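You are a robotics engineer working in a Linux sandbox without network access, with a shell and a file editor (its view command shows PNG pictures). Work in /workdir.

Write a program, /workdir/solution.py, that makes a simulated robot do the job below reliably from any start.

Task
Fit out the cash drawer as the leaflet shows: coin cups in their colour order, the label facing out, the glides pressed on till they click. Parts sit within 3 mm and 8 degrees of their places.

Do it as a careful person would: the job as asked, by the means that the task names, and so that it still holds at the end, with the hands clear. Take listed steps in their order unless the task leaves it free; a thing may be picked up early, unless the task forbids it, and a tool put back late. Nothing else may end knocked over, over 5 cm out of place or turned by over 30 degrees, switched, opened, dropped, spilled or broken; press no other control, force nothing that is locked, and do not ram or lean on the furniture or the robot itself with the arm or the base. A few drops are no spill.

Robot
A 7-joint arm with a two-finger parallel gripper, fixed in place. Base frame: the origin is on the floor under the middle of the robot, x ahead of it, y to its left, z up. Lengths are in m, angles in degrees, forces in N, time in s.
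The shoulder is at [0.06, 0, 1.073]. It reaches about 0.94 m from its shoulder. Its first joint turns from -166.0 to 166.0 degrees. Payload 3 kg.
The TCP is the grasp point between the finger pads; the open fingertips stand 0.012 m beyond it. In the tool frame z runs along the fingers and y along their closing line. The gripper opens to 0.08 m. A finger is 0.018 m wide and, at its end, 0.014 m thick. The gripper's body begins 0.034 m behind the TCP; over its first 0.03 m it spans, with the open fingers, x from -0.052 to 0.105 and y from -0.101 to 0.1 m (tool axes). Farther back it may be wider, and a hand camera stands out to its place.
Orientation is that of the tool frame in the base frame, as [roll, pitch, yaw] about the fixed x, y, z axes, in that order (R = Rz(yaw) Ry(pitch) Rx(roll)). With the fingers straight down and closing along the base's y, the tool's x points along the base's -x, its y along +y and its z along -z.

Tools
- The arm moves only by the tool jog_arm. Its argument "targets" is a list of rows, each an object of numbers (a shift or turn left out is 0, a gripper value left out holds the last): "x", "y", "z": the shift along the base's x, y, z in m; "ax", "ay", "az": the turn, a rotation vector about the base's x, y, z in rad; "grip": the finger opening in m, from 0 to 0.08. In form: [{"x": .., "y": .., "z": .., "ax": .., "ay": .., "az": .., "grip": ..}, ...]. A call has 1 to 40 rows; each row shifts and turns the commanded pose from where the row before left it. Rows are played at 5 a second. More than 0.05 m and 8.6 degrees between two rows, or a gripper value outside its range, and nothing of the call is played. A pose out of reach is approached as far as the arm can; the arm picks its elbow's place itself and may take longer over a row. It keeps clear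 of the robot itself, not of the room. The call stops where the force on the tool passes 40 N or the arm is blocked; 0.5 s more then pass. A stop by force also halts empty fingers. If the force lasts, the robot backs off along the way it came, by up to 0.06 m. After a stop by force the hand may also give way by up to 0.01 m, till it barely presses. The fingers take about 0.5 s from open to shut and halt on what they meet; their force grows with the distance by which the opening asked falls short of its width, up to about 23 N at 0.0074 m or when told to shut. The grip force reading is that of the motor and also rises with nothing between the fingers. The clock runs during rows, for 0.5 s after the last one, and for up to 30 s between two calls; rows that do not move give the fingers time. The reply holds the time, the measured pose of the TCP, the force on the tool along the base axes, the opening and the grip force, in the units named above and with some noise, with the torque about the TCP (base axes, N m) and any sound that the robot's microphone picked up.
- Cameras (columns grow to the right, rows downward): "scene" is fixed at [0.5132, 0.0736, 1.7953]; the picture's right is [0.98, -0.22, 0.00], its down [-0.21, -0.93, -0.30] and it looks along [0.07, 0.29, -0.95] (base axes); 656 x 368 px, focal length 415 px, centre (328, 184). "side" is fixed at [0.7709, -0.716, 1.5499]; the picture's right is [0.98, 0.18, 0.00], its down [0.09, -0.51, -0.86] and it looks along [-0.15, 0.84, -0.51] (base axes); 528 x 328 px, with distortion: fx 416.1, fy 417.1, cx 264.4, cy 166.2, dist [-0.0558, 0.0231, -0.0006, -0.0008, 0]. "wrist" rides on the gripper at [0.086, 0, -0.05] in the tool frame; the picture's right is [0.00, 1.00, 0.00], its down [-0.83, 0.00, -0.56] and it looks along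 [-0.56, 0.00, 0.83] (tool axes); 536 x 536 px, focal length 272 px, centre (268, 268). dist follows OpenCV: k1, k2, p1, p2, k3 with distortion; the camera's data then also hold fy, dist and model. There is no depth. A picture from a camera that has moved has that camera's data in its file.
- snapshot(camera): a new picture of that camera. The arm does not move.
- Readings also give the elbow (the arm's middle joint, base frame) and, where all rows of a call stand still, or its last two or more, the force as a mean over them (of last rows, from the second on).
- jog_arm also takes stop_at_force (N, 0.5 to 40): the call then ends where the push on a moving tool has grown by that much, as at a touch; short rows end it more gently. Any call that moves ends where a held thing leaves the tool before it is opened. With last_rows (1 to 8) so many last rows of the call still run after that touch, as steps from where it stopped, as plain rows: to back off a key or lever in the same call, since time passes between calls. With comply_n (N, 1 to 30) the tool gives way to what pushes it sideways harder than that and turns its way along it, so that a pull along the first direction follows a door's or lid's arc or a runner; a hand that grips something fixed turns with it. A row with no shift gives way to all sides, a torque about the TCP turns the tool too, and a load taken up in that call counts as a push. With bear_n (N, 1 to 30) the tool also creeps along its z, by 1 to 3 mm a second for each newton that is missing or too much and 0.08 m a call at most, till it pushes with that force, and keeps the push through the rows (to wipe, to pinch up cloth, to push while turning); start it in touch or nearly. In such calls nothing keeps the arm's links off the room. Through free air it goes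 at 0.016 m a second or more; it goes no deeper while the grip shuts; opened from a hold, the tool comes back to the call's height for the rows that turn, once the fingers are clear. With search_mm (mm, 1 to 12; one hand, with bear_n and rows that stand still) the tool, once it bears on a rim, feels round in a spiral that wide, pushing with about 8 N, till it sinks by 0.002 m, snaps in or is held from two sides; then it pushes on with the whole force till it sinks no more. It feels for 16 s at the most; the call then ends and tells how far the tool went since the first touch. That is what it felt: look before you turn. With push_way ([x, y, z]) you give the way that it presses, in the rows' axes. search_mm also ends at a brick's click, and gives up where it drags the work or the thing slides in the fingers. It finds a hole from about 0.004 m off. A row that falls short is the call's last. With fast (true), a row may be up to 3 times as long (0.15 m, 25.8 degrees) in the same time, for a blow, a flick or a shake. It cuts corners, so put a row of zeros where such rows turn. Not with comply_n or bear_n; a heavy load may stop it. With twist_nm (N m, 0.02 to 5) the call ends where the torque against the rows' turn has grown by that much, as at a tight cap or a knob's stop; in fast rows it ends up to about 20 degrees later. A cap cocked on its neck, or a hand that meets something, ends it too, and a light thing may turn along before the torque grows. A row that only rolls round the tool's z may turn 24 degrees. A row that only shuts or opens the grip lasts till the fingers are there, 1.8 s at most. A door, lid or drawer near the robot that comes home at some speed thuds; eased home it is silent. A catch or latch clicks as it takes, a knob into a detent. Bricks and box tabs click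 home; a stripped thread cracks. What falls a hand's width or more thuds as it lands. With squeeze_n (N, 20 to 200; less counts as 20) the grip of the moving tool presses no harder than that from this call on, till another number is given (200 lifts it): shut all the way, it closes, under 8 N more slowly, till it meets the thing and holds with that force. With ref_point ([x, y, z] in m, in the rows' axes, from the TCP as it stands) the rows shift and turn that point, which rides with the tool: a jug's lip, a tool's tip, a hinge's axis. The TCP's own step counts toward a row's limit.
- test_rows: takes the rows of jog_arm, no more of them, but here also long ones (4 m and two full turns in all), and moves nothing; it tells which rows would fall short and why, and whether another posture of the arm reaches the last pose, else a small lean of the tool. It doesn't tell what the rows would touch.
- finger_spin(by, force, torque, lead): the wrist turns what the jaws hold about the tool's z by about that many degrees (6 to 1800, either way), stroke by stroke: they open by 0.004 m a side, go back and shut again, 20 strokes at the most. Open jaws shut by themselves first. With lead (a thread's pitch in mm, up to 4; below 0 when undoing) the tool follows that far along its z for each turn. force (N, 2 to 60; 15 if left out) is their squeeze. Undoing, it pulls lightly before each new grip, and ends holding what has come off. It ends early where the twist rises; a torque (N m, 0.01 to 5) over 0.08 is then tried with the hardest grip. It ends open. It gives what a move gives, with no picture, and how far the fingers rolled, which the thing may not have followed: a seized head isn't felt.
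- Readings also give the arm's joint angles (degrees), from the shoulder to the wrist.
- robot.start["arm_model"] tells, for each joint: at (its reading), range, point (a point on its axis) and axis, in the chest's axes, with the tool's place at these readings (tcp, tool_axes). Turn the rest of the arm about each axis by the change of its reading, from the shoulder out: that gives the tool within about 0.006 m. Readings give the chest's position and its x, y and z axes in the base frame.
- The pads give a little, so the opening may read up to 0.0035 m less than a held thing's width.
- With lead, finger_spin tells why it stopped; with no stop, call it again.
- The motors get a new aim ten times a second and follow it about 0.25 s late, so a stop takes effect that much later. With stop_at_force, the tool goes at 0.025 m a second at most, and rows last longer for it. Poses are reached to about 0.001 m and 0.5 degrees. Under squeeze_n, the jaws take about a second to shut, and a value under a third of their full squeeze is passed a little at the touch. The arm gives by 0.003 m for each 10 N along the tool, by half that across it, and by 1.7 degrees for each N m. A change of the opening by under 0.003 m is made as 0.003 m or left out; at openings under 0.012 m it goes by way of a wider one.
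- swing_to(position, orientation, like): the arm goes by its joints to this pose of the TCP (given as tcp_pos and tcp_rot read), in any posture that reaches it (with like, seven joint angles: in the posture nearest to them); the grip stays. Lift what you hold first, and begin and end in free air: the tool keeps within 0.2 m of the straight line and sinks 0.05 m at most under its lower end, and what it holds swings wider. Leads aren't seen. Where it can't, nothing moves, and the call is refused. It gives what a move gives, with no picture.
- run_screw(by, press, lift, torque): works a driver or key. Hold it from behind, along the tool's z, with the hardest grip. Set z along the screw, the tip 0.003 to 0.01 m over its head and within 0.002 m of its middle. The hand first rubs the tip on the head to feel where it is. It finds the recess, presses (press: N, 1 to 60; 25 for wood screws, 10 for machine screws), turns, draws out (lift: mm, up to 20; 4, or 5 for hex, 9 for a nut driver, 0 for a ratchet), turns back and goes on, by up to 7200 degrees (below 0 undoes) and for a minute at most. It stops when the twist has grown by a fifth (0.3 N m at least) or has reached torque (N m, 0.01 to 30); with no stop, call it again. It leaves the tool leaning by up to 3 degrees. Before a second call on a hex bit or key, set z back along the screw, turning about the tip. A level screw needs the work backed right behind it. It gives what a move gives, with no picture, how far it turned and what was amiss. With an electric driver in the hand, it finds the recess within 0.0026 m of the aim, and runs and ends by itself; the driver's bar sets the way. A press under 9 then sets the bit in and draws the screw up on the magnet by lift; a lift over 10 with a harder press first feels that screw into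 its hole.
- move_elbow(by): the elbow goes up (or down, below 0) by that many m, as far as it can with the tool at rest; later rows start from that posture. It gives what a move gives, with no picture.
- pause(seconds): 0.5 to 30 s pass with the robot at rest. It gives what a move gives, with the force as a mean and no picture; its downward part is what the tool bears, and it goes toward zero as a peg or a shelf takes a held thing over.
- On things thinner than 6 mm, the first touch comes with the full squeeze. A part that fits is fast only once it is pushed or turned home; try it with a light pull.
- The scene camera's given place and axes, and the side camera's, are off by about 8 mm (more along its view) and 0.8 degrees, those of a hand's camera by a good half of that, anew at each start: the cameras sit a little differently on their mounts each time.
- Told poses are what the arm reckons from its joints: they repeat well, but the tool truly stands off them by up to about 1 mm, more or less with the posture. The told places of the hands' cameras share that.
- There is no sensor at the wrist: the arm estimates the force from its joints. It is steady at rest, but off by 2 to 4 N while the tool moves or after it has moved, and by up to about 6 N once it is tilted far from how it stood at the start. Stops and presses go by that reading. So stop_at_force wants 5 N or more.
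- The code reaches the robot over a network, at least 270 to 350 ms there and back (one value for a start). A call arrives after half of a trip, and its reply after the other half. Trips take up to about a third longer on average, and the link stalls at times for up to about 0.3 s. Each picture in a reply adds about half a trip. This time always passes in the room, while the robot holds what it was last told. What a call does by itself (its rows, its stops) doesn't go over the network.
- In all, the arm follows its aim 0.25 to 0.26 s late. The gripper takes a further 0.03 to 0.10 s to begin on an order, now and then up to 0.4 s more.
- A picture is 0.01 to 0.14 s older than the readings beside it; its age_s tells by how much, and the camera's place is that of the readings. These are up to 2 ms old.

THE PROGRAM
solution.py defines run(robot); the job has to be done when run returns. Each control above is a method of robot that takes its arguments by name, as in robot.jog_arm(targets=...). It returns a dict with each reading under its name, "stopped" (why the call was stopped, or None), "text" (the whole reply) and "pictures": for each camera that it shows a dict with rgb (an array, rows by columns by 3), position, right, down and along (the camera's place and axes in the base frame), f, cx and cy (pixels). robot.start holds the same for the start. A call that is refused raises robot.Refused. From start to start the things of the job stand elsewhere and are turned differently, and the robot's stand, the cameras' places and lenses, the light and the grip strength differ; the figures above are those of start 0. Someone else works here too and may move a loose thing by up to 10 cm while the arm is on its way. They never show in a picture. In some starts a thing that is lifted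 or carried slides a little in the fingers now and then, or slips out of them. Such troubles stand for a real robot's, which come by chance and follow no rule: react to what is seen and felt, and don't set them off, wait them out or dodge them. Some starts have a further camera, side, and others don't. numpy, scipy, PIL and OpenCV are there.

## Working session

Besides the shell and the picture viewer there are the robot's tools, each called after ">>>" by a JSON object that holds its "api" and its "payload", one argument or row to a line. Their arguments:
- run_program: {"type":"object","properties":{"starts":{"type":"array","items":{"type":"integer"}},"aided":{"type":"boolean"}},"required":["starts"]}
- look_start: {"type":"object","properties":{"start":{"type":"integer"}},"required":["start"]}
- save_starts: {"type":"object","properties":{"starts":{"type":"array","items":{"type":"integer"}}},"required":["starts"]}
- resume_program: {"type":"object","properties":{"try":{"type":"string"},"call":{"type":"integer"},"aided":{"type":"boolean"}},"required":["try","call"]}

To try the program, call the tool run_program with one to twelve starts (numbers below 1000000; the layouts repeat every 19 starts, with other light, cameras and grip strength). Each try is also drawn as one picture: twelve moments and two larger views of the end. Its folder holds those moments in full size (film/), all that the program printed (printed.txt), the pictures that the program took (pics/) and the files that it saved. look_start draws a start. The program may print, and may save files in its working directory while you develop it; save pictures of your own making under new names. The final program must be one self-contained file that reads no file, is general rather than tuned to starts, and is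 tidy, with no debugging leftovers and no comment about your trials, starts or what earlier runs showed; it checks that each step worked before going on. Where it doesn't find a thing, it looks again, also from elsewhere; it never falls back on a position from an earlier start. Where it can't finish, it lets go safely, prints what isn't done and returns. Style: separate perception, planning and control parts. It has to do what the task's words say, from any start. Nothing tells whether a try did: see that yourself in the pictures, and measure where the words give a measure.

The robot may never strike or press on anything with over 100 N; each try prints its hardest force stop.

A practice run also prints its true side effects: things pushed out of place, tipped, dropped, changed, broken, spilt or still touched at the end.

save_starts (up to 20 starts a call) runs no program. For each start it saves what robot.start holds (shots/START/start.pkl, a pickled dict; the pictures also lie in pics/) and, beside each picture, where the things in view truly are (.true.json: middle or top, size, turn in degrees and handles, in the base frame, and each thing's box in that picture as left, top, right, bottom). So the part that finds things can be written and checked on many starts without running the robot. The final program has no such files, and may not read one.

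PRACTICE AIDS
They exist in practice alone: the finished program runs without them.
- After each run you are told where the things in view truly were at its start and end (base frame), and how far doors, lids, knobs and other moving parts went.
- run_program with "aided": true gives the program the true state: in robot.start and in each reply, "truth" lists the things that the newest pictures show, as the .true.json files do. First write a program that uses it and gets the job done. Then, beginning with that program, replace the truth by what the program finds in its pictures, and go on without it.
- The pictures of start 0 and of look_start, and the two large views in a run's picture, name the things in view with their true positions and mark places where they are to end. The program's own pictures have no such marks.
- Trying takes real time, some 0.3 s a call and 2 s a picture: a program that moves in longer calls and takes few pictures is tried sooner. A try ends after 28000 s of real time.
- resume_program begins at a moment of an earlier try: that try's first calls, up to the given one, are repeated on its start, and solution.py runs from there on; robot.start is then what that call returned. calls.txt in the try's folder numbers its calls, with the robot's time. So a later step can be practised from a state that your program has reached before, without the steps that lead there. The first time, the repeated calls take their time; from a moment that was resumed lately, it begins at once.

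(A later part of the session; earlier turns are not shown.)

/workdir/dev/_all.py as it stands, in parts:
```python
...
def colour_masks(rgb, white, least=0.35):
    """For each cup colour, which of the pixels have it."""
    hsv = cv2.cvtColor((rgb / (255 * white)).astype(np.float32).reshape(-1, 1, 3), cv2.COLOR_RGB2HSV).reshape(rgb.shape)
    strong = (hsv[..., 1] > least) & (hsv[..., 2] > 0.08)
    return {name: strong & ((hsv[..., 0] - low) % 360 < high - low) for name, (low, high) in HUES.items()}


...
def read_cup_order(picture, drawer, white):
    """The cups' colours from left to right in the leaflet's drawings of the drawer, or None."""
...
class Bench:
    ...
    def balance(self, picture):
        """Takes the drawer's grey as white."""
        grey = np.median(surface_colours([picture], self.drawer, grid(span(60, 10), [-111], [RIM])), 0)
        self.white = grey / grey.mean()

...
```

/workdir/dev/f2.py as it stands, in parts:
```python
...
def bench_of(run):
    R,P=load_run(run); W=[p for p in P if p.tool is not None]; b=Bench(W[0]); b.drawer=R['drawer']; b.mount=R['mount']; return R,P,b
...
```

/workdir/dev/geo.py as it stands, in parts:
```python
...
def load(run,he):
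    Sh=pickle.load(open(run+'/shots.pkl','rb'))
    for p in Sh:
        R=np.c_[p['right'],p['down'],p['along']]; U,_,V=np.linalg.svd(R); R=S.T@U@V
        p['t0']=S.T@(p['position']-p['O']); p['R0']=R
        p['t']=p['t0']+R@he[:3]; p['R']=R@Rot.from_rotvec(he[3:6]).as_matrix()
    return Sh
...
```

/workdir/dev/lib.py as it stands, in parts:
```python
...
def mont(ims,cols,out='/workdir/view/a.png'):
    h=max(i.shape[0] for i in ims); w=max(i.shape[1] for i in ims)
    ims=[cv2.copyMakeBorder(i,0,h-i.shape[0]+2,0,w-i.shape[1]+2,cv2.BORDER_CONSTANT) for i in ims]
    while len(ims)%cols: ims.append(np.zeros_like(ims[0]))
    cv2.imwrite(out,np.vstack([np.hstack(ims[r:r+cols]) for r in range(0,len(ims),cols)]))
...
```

```bash
cd /workdir; cat dev/build.sh dev/hooks.py dev/lib.py dev/v.py dev/f2.py; cat dev/more.py 2>/dev/null
```

```text
#!/bin/bash
# build.sh [final]
cd /workdir
python - "$@" <<'P'
import glob,sys
s='\n\n'.join(open(f).read().rstrip('\n')+'\n' for f in sorted(glob.glob('src/[0-9]*.py')))
if 'final' not in sys.argv:
    import os
    h=open('dev/hooks.py').read()
    s+=h.replace('#MORE',open('dev/more.py').read() if os.path.exists('dev/more.py') else '')
    for f in sys.argv[1:]: s+='\n'+open(f).read()
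compile(s,'solution.py','exec'); open('solution.py','w').write(s); print(len(s.split('\n')),'lines')
P


# ---- dev hooks
import pickle as _pk, time as _time
_LOG=open('log.txt','w'); _SH=[]; _ST={}
np.set_printoptions(suppress=True,linewidth=200,precision=2)
def log(*a): print(*a,file=_LOG,flush=True)
class _Robot:
    def __init__(s,r): s.r=r; s.start=r.start; s.Refused=r.Refused; s.n=0; s.clock=0; s.truth=None
    def __getattr__(s,name):
        def call(**k):
            out=getattr(s.r,name)(**k); s.n+=1; s.clock=out.get('clock',s.clock)
            if name=='snapshot':
                s.truth=out.get('truth'); j=_ST.get('job'); arm=_ST.get('arm')
                d=dict(out['pictures'][k['camera']]); d.update(camera=k['camera'],call=s.n,truth=s.truth,tool=arm.tool,opening=arm.opening,joints=arm.joints)
                if j: d.update(mount=j.bench.mount,drawer=j.bench.drawer,parts=[(p.kind.name,p.pose.copy(),p.fitted) for p in j.bench.parts])
                _SH.append(d); log(f'[{s.n}] pic {len(_SH)-1} t={s.clock} q={arm.joints}')
            elif name!='pause' or 'sound' in out['text']:
                extra=[l for l in out['text'].split('\n') if not any(l.startswith(w) for w in ('clock','tcp_','force','wrist_t','opening','finger_f','joint','elbow','chest','mean force','truth'))]
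                j=_ST.get('job'); at=''
                if j and j.bench.drawer is not None and 'tcp_pos' in out: at=apply(inverse(j.bench.drawer),1000*np.array(out['tcp_pos']))
                log(f'[{s.n}] {name}',len(k.get('targets',())),{a:b for a,b in k.items() if a!='targets'} or '',at,'F',out.get('force'),'op',out.get('opening'),' | '.join(extra)[:300])
            return out
        return call
def _wrap(owner,name,after):
    f=owner[name] if isinstance(owner,dict) else getattr(owner,name)
    def g(*a,**k):
        try: r=f(*a,**k)
        except Setback as e:
            log('  SETBACK in',name,e); raise
        after(r,*a,**k); return r
    if isinstance(owner,dict): owner[name]=g
    else: setattr(owner,name,g)
def _six(T): return np.r_[T[:3,3],turn_of(T)]
_G=globals()
_wrap(Arm,'__init__',lambda r,s,*a:_ST.update(arm=s))
_wrap(Job,'__init__',lambda r,s,*a:_ST.update(job=s))
_wrap(_G,'calibrate',lambda r,s,g:log('  calib',len(s),_six(r[0]),r[1][:3,3],round(yaw_of(r[1]),3)))
_wrap(_G,'catch_drawer',lambda r,p,g,room:log('  catch',r and (_six(inverse(g)@r[0]),round(r[1].support,2),r[1].count)))
_wrap(_G,'spot_drawer',lambda r,*a:log('  spot',[(T[:3,3].round(),round(yaw_of(T))) for T in r[:3]]))
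#MORE
_run=run
def run(robot):
    t=_time.process_time(); R=_ST['robot']=_Robot(robot)
    try: _run(R)
    except Exception:
        import traceback; log(traceback.format_exc()); print(traceback.format_exc()[-600:])
    finally:
        j=_ST.get('job'); _pk.dump(dict(shots=_SH,start={k:v for k,v in robot.start.items() if k!='pictures'},mount=j and j.bench.mount,drawer=j and j.bench.drawer),open('data.pkl','wb')); log('cpu',_time.process_time()-t)
import glob, pickle, sys, os
_src=''.join(open(f).read()+'\n\n' for f in sorted(glob.glob('/workdir/src/[0-9]*.py')))
open('/workdir/dev/_all.py','w').write(_src)
exec(compile(_src,'/workdir/dev/_all.py','exec'))
np.set_printoptions(suppress=True,linewidth=200,precision=2)
def tool_of(p):
    T=np.eye(4); T[:3,:3]=Rotation.from_euler('xyz',p['rot'],degrees=True).as_matrix(); T[:3,3]=1000*np.array(p['tcp']); return T
def load_shots(run):
    out=[]
    for p in pickle.load(open(run+'/shots.pkl','rb')):
        q=Picture(p,tool_of(p),p['opening']*1000); q.name=p['name']; q.O=p['O']*1000; q.truth=p.get('truth'); out.append(q)
    return out
def draw(pic,items,scale=3,crop=None,pad=25,flip=True,label=None):
    px=[]
    for it in items:
        s=Sighting(pic,*it); px.append(s.image(it[1])[0])
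    if crop is None:
        a=np.vstack(px+[np.zeros((0,2))]); crop=(0,0,*pic.size) if len(a)==0 else (*np.maximum(a.min(0)-pad,0).astype(int),*np.minimum(a.max(0)+pad,pic.size).astype(int))
    if scale>20: scale=scale/max(crop[2]-crop[0],crop[3]-crop[1])
    im=cv2.resize(pic.rgb[crop[1]:crop[3],crop[0]:crop[2],::-1],None,fx=scale,fy=scale,interpolation=cv2.INTER_CUBIC)
    for a,c in zip(px,itertools.cycle([(0,0,255),(0,255,0),(255,0,255),(255,255,0)])):
        for q in (a-crop[:2]+.5)*scale-.5: cv2.circle(im,tuple((q*16).round().astype(int)),13,c,-1,cv2.LINE_AA,4)
    if flip: im=np.ascontiguousarray(im[::-1,::-1])
    if label is not None: cv2.putText(im,str(label),(3,13),0,.45,(0,255,255),1)
    return im
def mont(ims,cols,out='/workdir/view/a.png'):
    h=max(i.shape[0] for i in ims); w=max(i.shape[1] for i in ims)
    ims=[cv2.copyMakeBorder(i,0,h-i.shape[0]+2,0,w-i.shape[1]+2,cv2.BORDER_CONSTANT) for i in ims]
    while len(ims)%cols: ims.append(np.zeros_like(ims[0]))
    cv2.imwrite(out,np.vstack([np.hstack(ims[r:r+cols]) for r in range(0,len(ims),cols)]))
def parametric(build,P,views,prior=2.0,reaches=(5,3,2,2),quiet=False,free=None,mount=None):
    """offline: fit named dimensions. build(dict)->Shape; views: (picture,T or func(P)->T,others).
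    free=(mm,deg): per-view camera errors kept in picture.err; mount: dict with 'M' refined too"""
    from scipy.spatial import cKDTree
    names=list(P); x0=np.array([P[k] for k in names],float); x=x0.copy(); n=len(x); nv=len(views)
    for p,_,_ in views:
        if not hasattr(p,'err'): p.err=np.zeros(6)
    for reach in reaches:
        if mount is not None:
            for p,_,_ in views: p.camera=p.told@mount['M']@offset(p.err)
        def outl(xx):
            d=dict(zip(names,xx)); return build(type('g',(),d)),d
        sh,d=outl(x); seen=[]; Ts=[]
        for p,T,o in views:
            TT=T(d) if callable(T) else T; Ts.append(TT); seen.append(Sighting(p,sh,TT,o).match(TT,reach))
        err=np.concatenate([-s.distance for s in seen]); tr=np.concatenate([s.weight for s in seen]); J=[]
        for e in np.eye(n):
            sh2,d2=outl(x+1e-3*e); col=[]; sh2.solids=[]
            for s,(p,T,o) in zip(seen,views):
                TT=T(d2) if callable(T) else T
                if not len(s.points): continue
                pts=sh2.outline(apply(inverse(TT),p.eye))[0]; dd,i=cKDTree(pts).query(s.points)
                col.append(np.where(dd<.02,((p.project(apply(TT,pts[i]))-s.pixels)*s.normals).sum(1)/1e-3,0))
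            J.append(np.concatenate(col))
        J=np.array(J).T; pr=np.full(n,prior); cur=x-x0
        if free:
            B=np.zeros((len(err),6*nv+6)); k=0
            for j,(s,T) in enumerate(zip(seen,Ts)):
                c=s.picture.camera; m=len(s.points)
                for a,e in enumerate(np.eye(6)):
                    B[k:k+m,6*j+a]=B[k:k+m,6*nv+a]=(s.misfit(c@inverse(offset(.01*e))@inverse(c)@T)-s.misfit(T))/.01
                k+=m
            J=np.c_[J,B]; pr=np.r_[pr,np.tile(np.repeat(free,3),nv),np.repeat(mount.get('sd',(3,.3)),3)]; cur=np.r_[cur,np.concatenate([p.err for p,_,_ in views]),np.zeros(6)]
        step=np.zeros(len(pr))
        for sc in np.geomspace(reach/2,reach/3,6):
            w=tr/(1+((err+J@step)/sc)**2)**2; H=J.T@(J*w[:,None])+np.diag(pr**-2.)
            step=-np.linalg.solve(H,J.T@(w*err)+cur/pr**2)
        x=x+step[:n]
        if free:
            for j,(p,_,_) in enumerate(views): p.err=p.err+step[n+6*j:n+6*j+6]
            mount['M']=mount['M']@offset(step[-6:])
    if mount is not None:
        for p,_,_ in views: p.camera=p.told@mount['M']@offset(p.err)
    sd=np.sqrt(np.diag(np.linalg.inv(H)))
    if not quiet: print(' '.join(f'{k}={a:.2f}'+(f'({b:.1f})' if b>.15 else '') for k,a,b in zip(names,x,sd)),'| med',np.median(abs(err[tr>.5])).round(2))
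    return dict(zip(names,x))
def load_run(run):
    f=glob.glob(f'/workdir/runs/{run}/data.pkl')[0]; R=pickle.load(open(f,'rb')); P=[]
    for d in R['shots']:
        p=Picture(d,d['tool'],d['opening']).mounted(R['mount']) if d['camera']=='wrist' else Picture(d)
        p.d=d; P.append(p)
    return R,P
from lib import *
# v.py run cols size idx[:x0,y0,x1,y1]...  (-o overlay of the model as it stood at the next picture)
a=sys.argv[1:]; ov='-o' in a; a=[x for x in a if x!='-o']
R,P=load_run(a[0]); ims=[]
for f in a[3:]:
    crop=None
    if ':' in f: f,c=f.split(':'); crop=tuple(int(x) for x in c.split(','))
    i=int(f); p=P[i]; items=[]
    if ov:
        items=p.d.get('overlay') 
        items=[(DRAWER if n=='drawer' else KINDS[n].shape,T) for n,T in items] if items else [(DRAWER,R['drawer'])]
    ims.append(draw(p,items,scale=int(a[2]),crop=crop or (0,0,*p.size),flip=p.tool is not None,label=i))
mont(ims,int(a[1]))
from lib import *
import time
def bench_of(run):
    R,P=load_run(run); W=[p for p in P if p.tool is not None]; b=Bench(W[0]); b.drawer=R['drawer']; b.mount=R['mount']; return R,P,b
if __name__=='__main__':
  for run in sys.argv[1:]:
    R,P,b=bench_of(run); P=[p for p in P if p.tool is not None][2:12]; D=b.drawer
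    b.balance(P[0]); print(b.white,[read_cup_order(p,D,b.white) for p in (P[0],P[5])])
    for kind,ids in ((LONG_DIVIDER,(6,7)),(CROSS_DIVIDER,(6,7)),(GLIDE,(6,7)),(CUP,(3,4)),(WEIGHT,(3,4)),(LOCK,(0,1,9)),(LABEL,(0,1,9)),(PULL,(0,1,9))):
        b.search(kind,[P[i] for i in ids],kind.store)
    pl=Planner(Reach(R['start']),b)
    for p in b.parts:
        L=inverse(D)@p.pose; t=time.time(); h=pl.hold(p,p.pose,D@p.kind.places[-1])
        print(p.kind.name,p.colour,L[:3,3],turn_of(L),h and (round(yaw_of(h[0])+180),round(180-tilt_of(h[0])),round(yaw_of(inverse(D)@h[1]))),'%.1fs'%(time.time()-t))
```

```bash
cd /workdir; python dev/v.py 009_start0 3 520 4 5 6 7 8 9 10 11 13; ls runs/009_start0; python - <<'P'
import pickle
R=pickle.load(open('/workdir/runs/009_start0/data.pkl','rb'))
print([(i,d['camera']) for i,d in enumerate(R['shots'])])
P
```

```text
calls.txt
data.pkl
film
film.png
log.txt
pics
printed.txt
solution.py
[(0, 'wrist'), (1, 'scene'), (2, 'wrist'), (3, 'side'), (4, 'wrist'), (5, 'wrist'), (6, 'wrist'), (7, 'wrist'), (8, 'wrist'), (9, 'wrist'), (10, 'wrist'), (11, 'wrist'), (12, 'wrist'), (13, 'wrist')]
```

View /workdir/view/a.png

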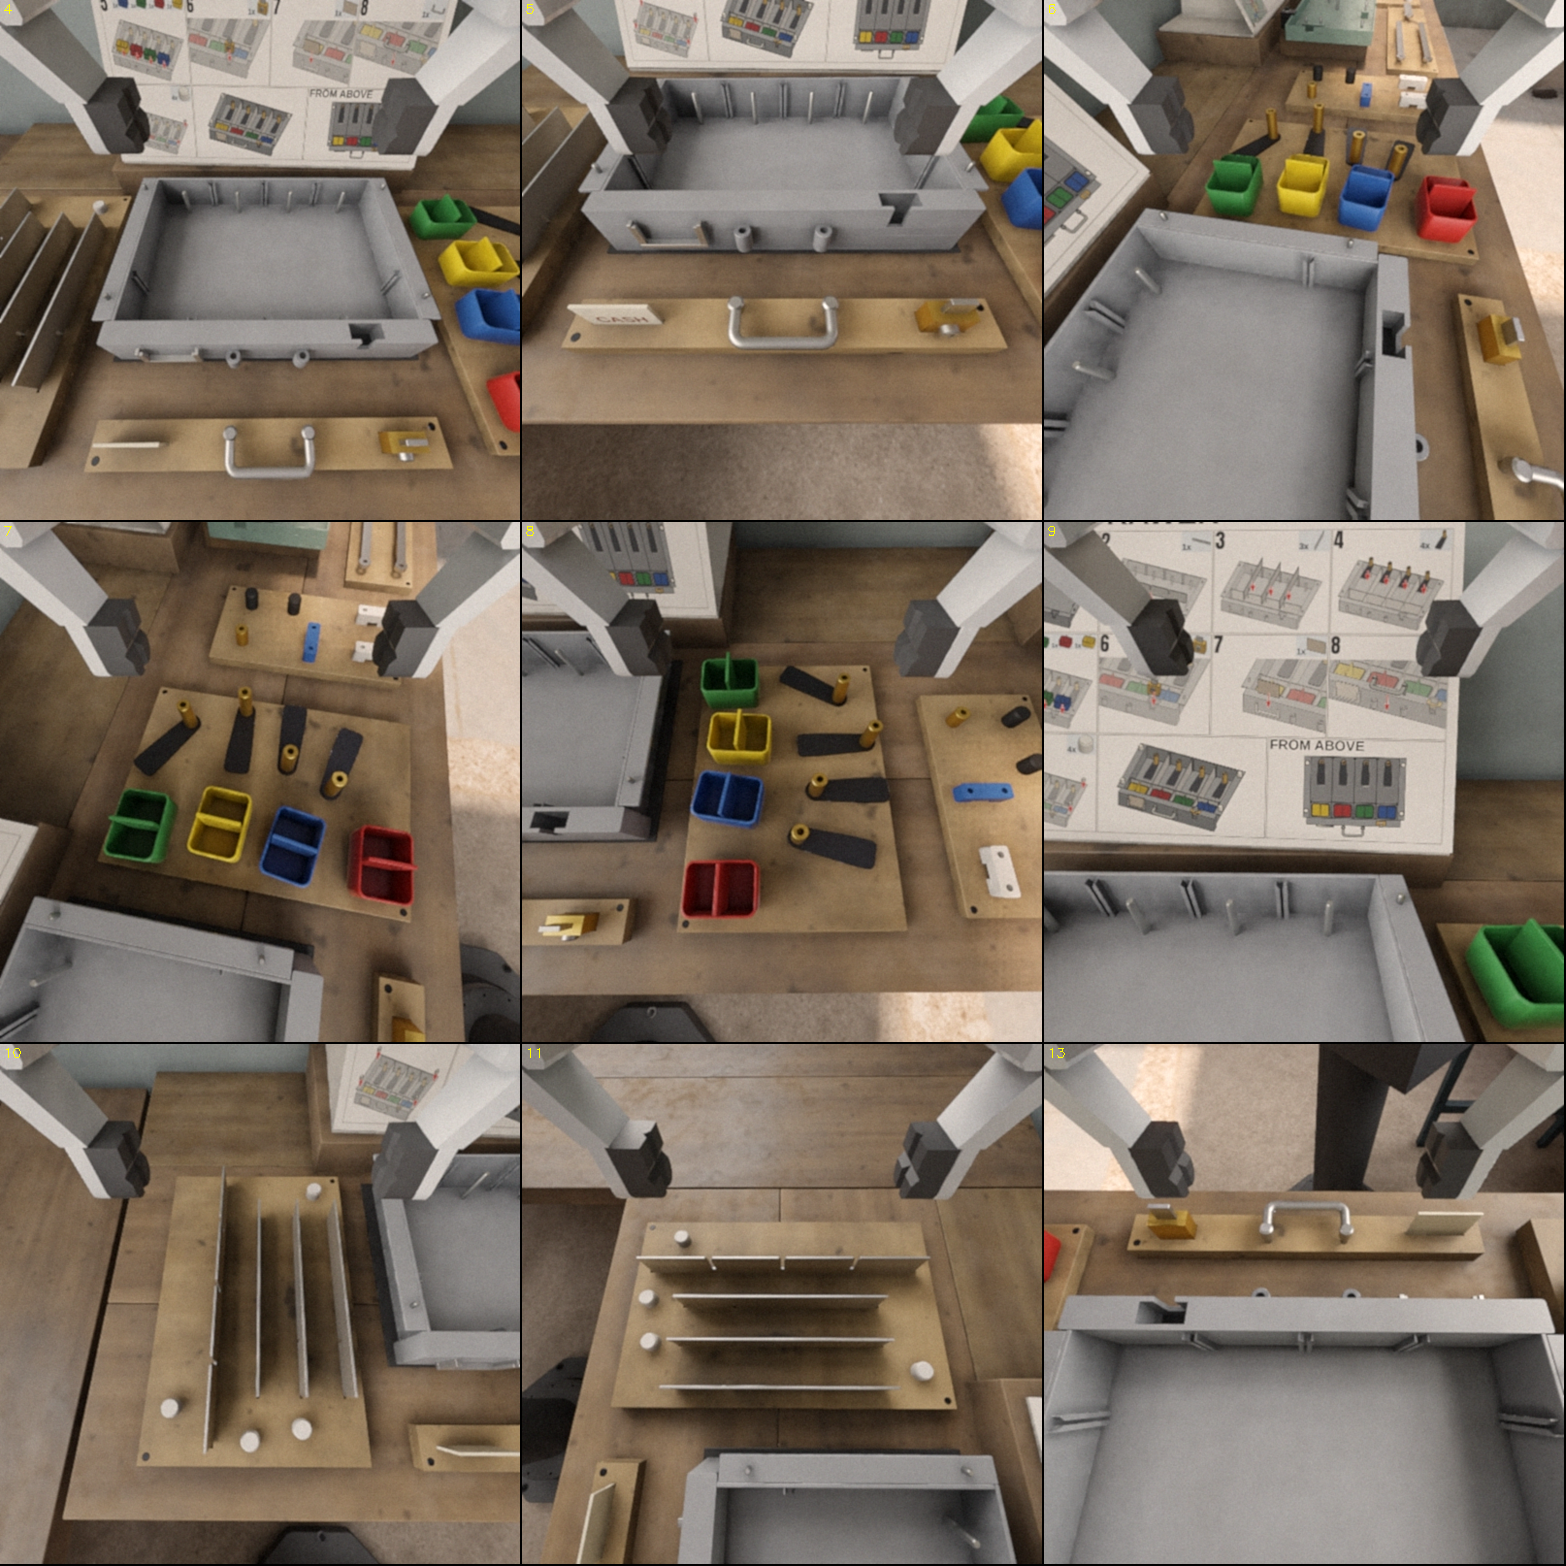

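```bash
cd /workdir/dev; cat > l1.py <<'P'
from f2 import *
ims=[]
for run in ('009_start0','009_start10'):
    R,P,b=bench_of(run); P=[p for p in P if p.tool is not None][2:12]; D=b.drawer; b.balance(P[0])
    for p in (P[5],):
        smooth = cv2.GaussianBlur(p.rgb.astype(np.float32), (0, 0), 1.0)
        out=p.rgb.copy()//2
        for n,m in colour_masks(smooth,b.white).items():
            out[m]={'red':(255,0,0),'yellow':(255,255,0),'green':(0,255,0),'blue':(0,0,255)}[n]
        for im in (p.rgb,out): ims.append(cv2.resize(np.ascontiguousarray(im[::-1,::-1,::-1][170:360,40:460]),None,fx=2.5,fy=2.5))
        print(b.white,read_cup_order(p,D,b.white))
mont(ims,1)
P
python l1.py
```

```text
[1.02 1.   0.98] None
[0.99 1.   1.01] ('yellow', 'red', 'green', 'blue')
```

View /workdir/view/a.png

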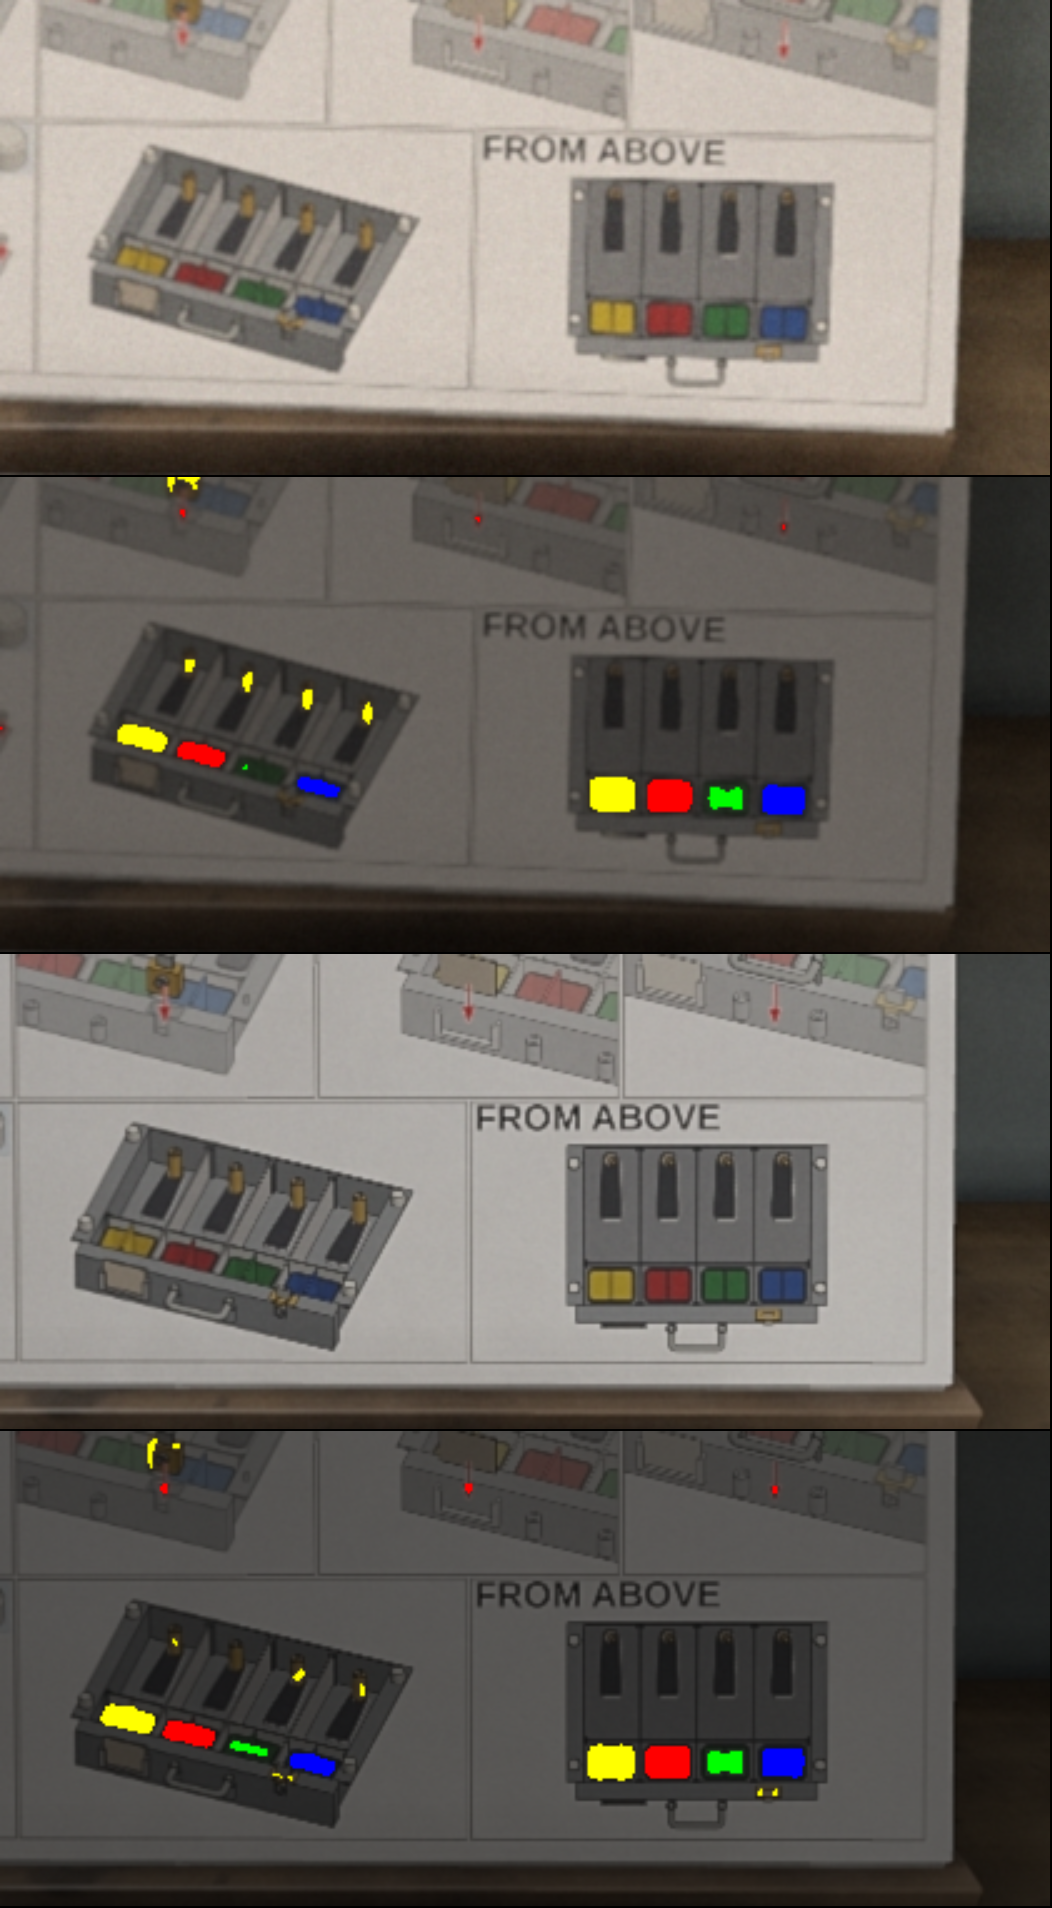

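```bash
cd /workdir; python - <<'P'
import json,glob
d=json.load(open(glob.glob('shots/0/pics/*scene*.true.json')[0]))
print(type(d)); 
for t in (d if isinstance(d,list) else d.get('things',d)): print(json.dumps(t)[:230])
P
```

```text
<class 'dict'>
{"name": "long divider", "centre": [0.342, 0.655, 0.767], "size": [0.284, 0.002, 0.044], "yaw": 45.0, "tilt": 0, "foot_top_z": [0.745, 0.789], "box": [180, 63, 248, 148]}
{"name": "cross divider", "centre": [0.425, 0.569, 0.767], "size": [0.198, 0.002, 0.044], "yaw": 45.0, "tilt": 0, "foot_top_z": [0.745, 0.789], "box": [227, 97, 274, 160]}
{"name": "cross divider", "centre": [0.397, 0.598, 0.767], "size": [0.198, 0.002, 0.044], "yaw": 45.0, "tilt": 0, "foot_top_z": [0.745, 0.789], "box": [215, 90, 262, 152]}
{"name": "cross divider", "centre": [0.368, 0.626, 0.767], "size": [0.198, 0.002, 0.044], "yaw": 45.0, "tilt": 0, "foot_top_z": [0.745, 0.789], "box": [202, 83, 250, 144]}
{"name": "yellow coin cup", "centre": [0.772, 0.267, 0.775], "size": [0.06, 0.044, 0.046], "yaw": -48.0, "tilt": 0, "foot_top_z": [0.752, 0.798], "box": [394, 197, 424, 225]}
{"name": "note weight", "centre": [0.759, 0.128, 0.77], "size": [0.028, 0.087, 0.037], "yaw": 31.0, "tilt": 0, "foot_top_z": [0.752, 0.789], "box": [403, 253, 433, 284]}
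{"name": "red coin cup", "centre": [0.664, 0.172, 0.775], "size": [0.06, 0.044, 0.046], "yaw": -45.0, "tilt": 0, "foot_top_z": [0.752, 0.798], "box": [361, 243, 391, 272]}
{"name": "note weight", "centre": [0.813, 0.154, 0.77], "size": [0.028, 0.087, 0.037], "yaw": 46.0, "tilt": 0, "foot_top_z": [0.752, 0.789], "box": [419, 241, 453, 267]}
{"name": "green coin cup", "centre": [0.812, 0.326, 0.775], "size": [0.06, 0.044, 0.046], "yaw": -44.0, "tilt": 0, "foot_top_z": [0.752, 0.798], "box": [403, 172, 432, 199]}
{"name": "note weight", "centre": [0.847, 0.197, 0.77], "size": [0.028, 0.087, 0.037], "yaw": -133.0, "tilt": 0, "foot_top_z": [0.752, 0.789], "box": [426, 221, 462, 244]}
{"name": "blue coin cup", "centre": [0.72, 0.226, 0.775], "size": [0.06, 0.044, 0.046], "yaw": -55.0, "tilt": 0, "foot_top_z": [0.752, 0.798], "box": [378, 216, 407, 246]}
{"name": "note weight", "centre": [0.886, 0.266, 0.77], "size": [0.028, 0.087, 0.037], "yaw": -166.0, "tilt": 0, "foot_top_z": [0.752, 0.789], "box": [438, 187, 464, 219]}
{"name": "drawer lock", "centre": [0.552, 0.241, 0.767], "size": [0.03, 0.02, 0.044], "yaw": -45.0, "tilt": 0, "foot_top_z": [0.745, 0.789], "box": [318, 233, 331, 245]}
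{"name": "drawer pull", "centre": [0.472, 0.316, 0.759], "size": [0.076, 0.038, 0.029], "yaw": -45.0, "tilt": 3, "foot_top_z": [0.744, 0.774], "box": [272, 203, 302, 228]}
{"name": "cash label", "centre": [0.398, 0.398, 0.764], "size": [0.05, 0.002, 0.038], "yaw": -45.0, "tilt": 0, "foot_top_z": [0.745, 0.783], "box": [243, 185, 261, 199]}
{"name": "drawer glide", "centre": [0.238, 0.603, 0.764], "size": [0.016, 0.016, 0.012], "yaw": -8.0, "tilt": 0, "foot_top_z": [0.758, 0.77], "box": [177, 128, 184, 135]}
```

```bash
cd /workdir; python - <<'P'
import json,glob
for s in range(19):
    seen={}
    for f in glob.glob(f'shots/{s}/pics/*.true.json'):
        d=json.load(open(f)); L=[v for v in d.values() if isinstance(v,list) and v and isinstance(v[0],dict)]
        for t in sum(L,[]):
            if 'centre' in t: seen[(t['name'],tuple(t['centre']))]=t
    print(s,[(n[:6],[t['yaw'] for (m,_),t in seen.items() if m==n]) for n in ('cash label','drawer lock','drawer pull','cross divider','long divider')])
P
```

```text
0 [('cash l', [-45.0]), ('drawer', [-45.0]), ('drawer', [-45.0]), ('cross ', [45.0, 45.0, 45.0]), ('long d', [45.0])]
1 [('cash l', [-45.0]), ('drawer', [-45.0]), ('drawer', [-45.0]), ('cross ', [45.0, 45.0, 45.0]), ('long d', [45.0])]
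2 [('cash l', [-45.0]), ('drawer', [-45.0]), ('drawer', [-45.0]), ('cross ', [45.0, 45.0, 45.0]), ('long d', [45.0])]
3 [('cash l', [-45.0]), ('drawer', [-45.0]), ('drawer', [-45.0]), ('cross ', [45.0, 45.0, 45.0]), ('long d', [45.0])]
4 [('cash l', [-45.0]), ('drawer', [-45.0]), ('drawer', [-45.0]), ('cross ', [45.0, 45.0, 45.0]), ('long d', [45.0])]
5 [('cash l', [-45.0]), ('drawer', [-45.0]), ('drawer', [-45.0]), ('cross ', [45.0, 45.0, 45.0]), ('long d', [45.0])]
6 [('cash l', [-45.0]), ('drawer', [-45.0]), ('drawer', [-45.0]), ('cross ', [45.0, 45.0, 45.0]), ('long d', [45.0])]
7 [('cash l', [-45.0]), ('drawer', [-45.0]), ('drawer', [-45.0]), ('cross ', [45.0, 45.0, 45.0]), ('long d', [45.0])]
8 [('cash l', [-45.0]), ('drawer', [-45.0]), ('drawer', [-45.0]), ('cross ', [45.0, 45.0, 45.0]), ('long d', [45.0])]
9 [('cash l', [-45.0]), ('drawer', [-45.0]), ('drawer', [-45.0]), ('cross ', [45.0, 45.0, 45.0]), ('long d', [45.0])]
10 [('cash l', [-45.0]), ('drawer', [-45.0]), ('drawer', [-45.0]), ('cross ', [45.0, 45.0, 45.0]), ('long d', [45.0])]
11 [('cash l', [-45.0]), ('drawer', [-45.0]), ('drawer', [-45.0]), ('cross ', [45.0, 45.0, 45.0]), ('long d', [45.0])]
12 [('cash l', [-45.0]), ('drawer', [-45.0]), ('drawer', [-45.0]), ('cross ', [45.0, 45.0, 45.0]), ('long d', [45.0])]
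13 [('cash l', [-45.0]), ('drawer', [-45.0]), ('drawer', [-45.0]), ('cross ', [45.0, 45.0, 45.0]), ('long d', [45.0])]
14 [('cash l', [-45.0]), ('drawer', [-45.0]), ('drawer', [-45.0]), ('cross ', [45.0, 45.0, 45.0]), ('long d', [45.0])]
15 [('cash l', [-45.0]), ('drawer', [-45.0]), ('drawer', [-45.0]), ('cross ', [45.0, 45.0, 45.0]), ('long d', [45.0])]
16 [('cash l', [-45.0]), ('drawer', [-45.0]), ('drawer', [-45.0]), ('cross ', [45.0, 45.0, 45.0]), ('long d', [45.0])]
17 [('cash l', [-45.0]), ('drawer', [-45.0]), ('drawer', [-45.0]), ('cross ', [45.0, 45.0, 45.0]), ('long d', [45.0])]
18 [('cash l', [-45.0]), ('drawer', [-45.0]), ('drawer', [-45.0]), ('cross ', [45.0, 45.0, 45.0]), ('long d', [45.0])]
```

```bash
cd /workdir; python dev/v.py 009_start0 2 600 5:380,160,536,250 13:0,330,156,420 10:150,60,340,400 4:400,120,536,340; cp view/a.png view/b.png; python - <<'P'
import pickle
R=pickle.load(open('/workdir/runs/009_start10/data.pkl','rb'))
print([(i,d['camera']) for i,d in enumerate(R['shots'])])
P
```

```text
[(0, 'wrist'), (1, 'scene'), (2, 'wrist'), (3, 'side'), (4, 'wrist'), (5, 'wrist'), (6, 'wrist'), (7, 'wrist'), (8, 'wrist'), (9, 'wrist'), (10, 'wrist'), (11, 'wrist'), (12, 'wrist'), (13, 'wrist')]
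```

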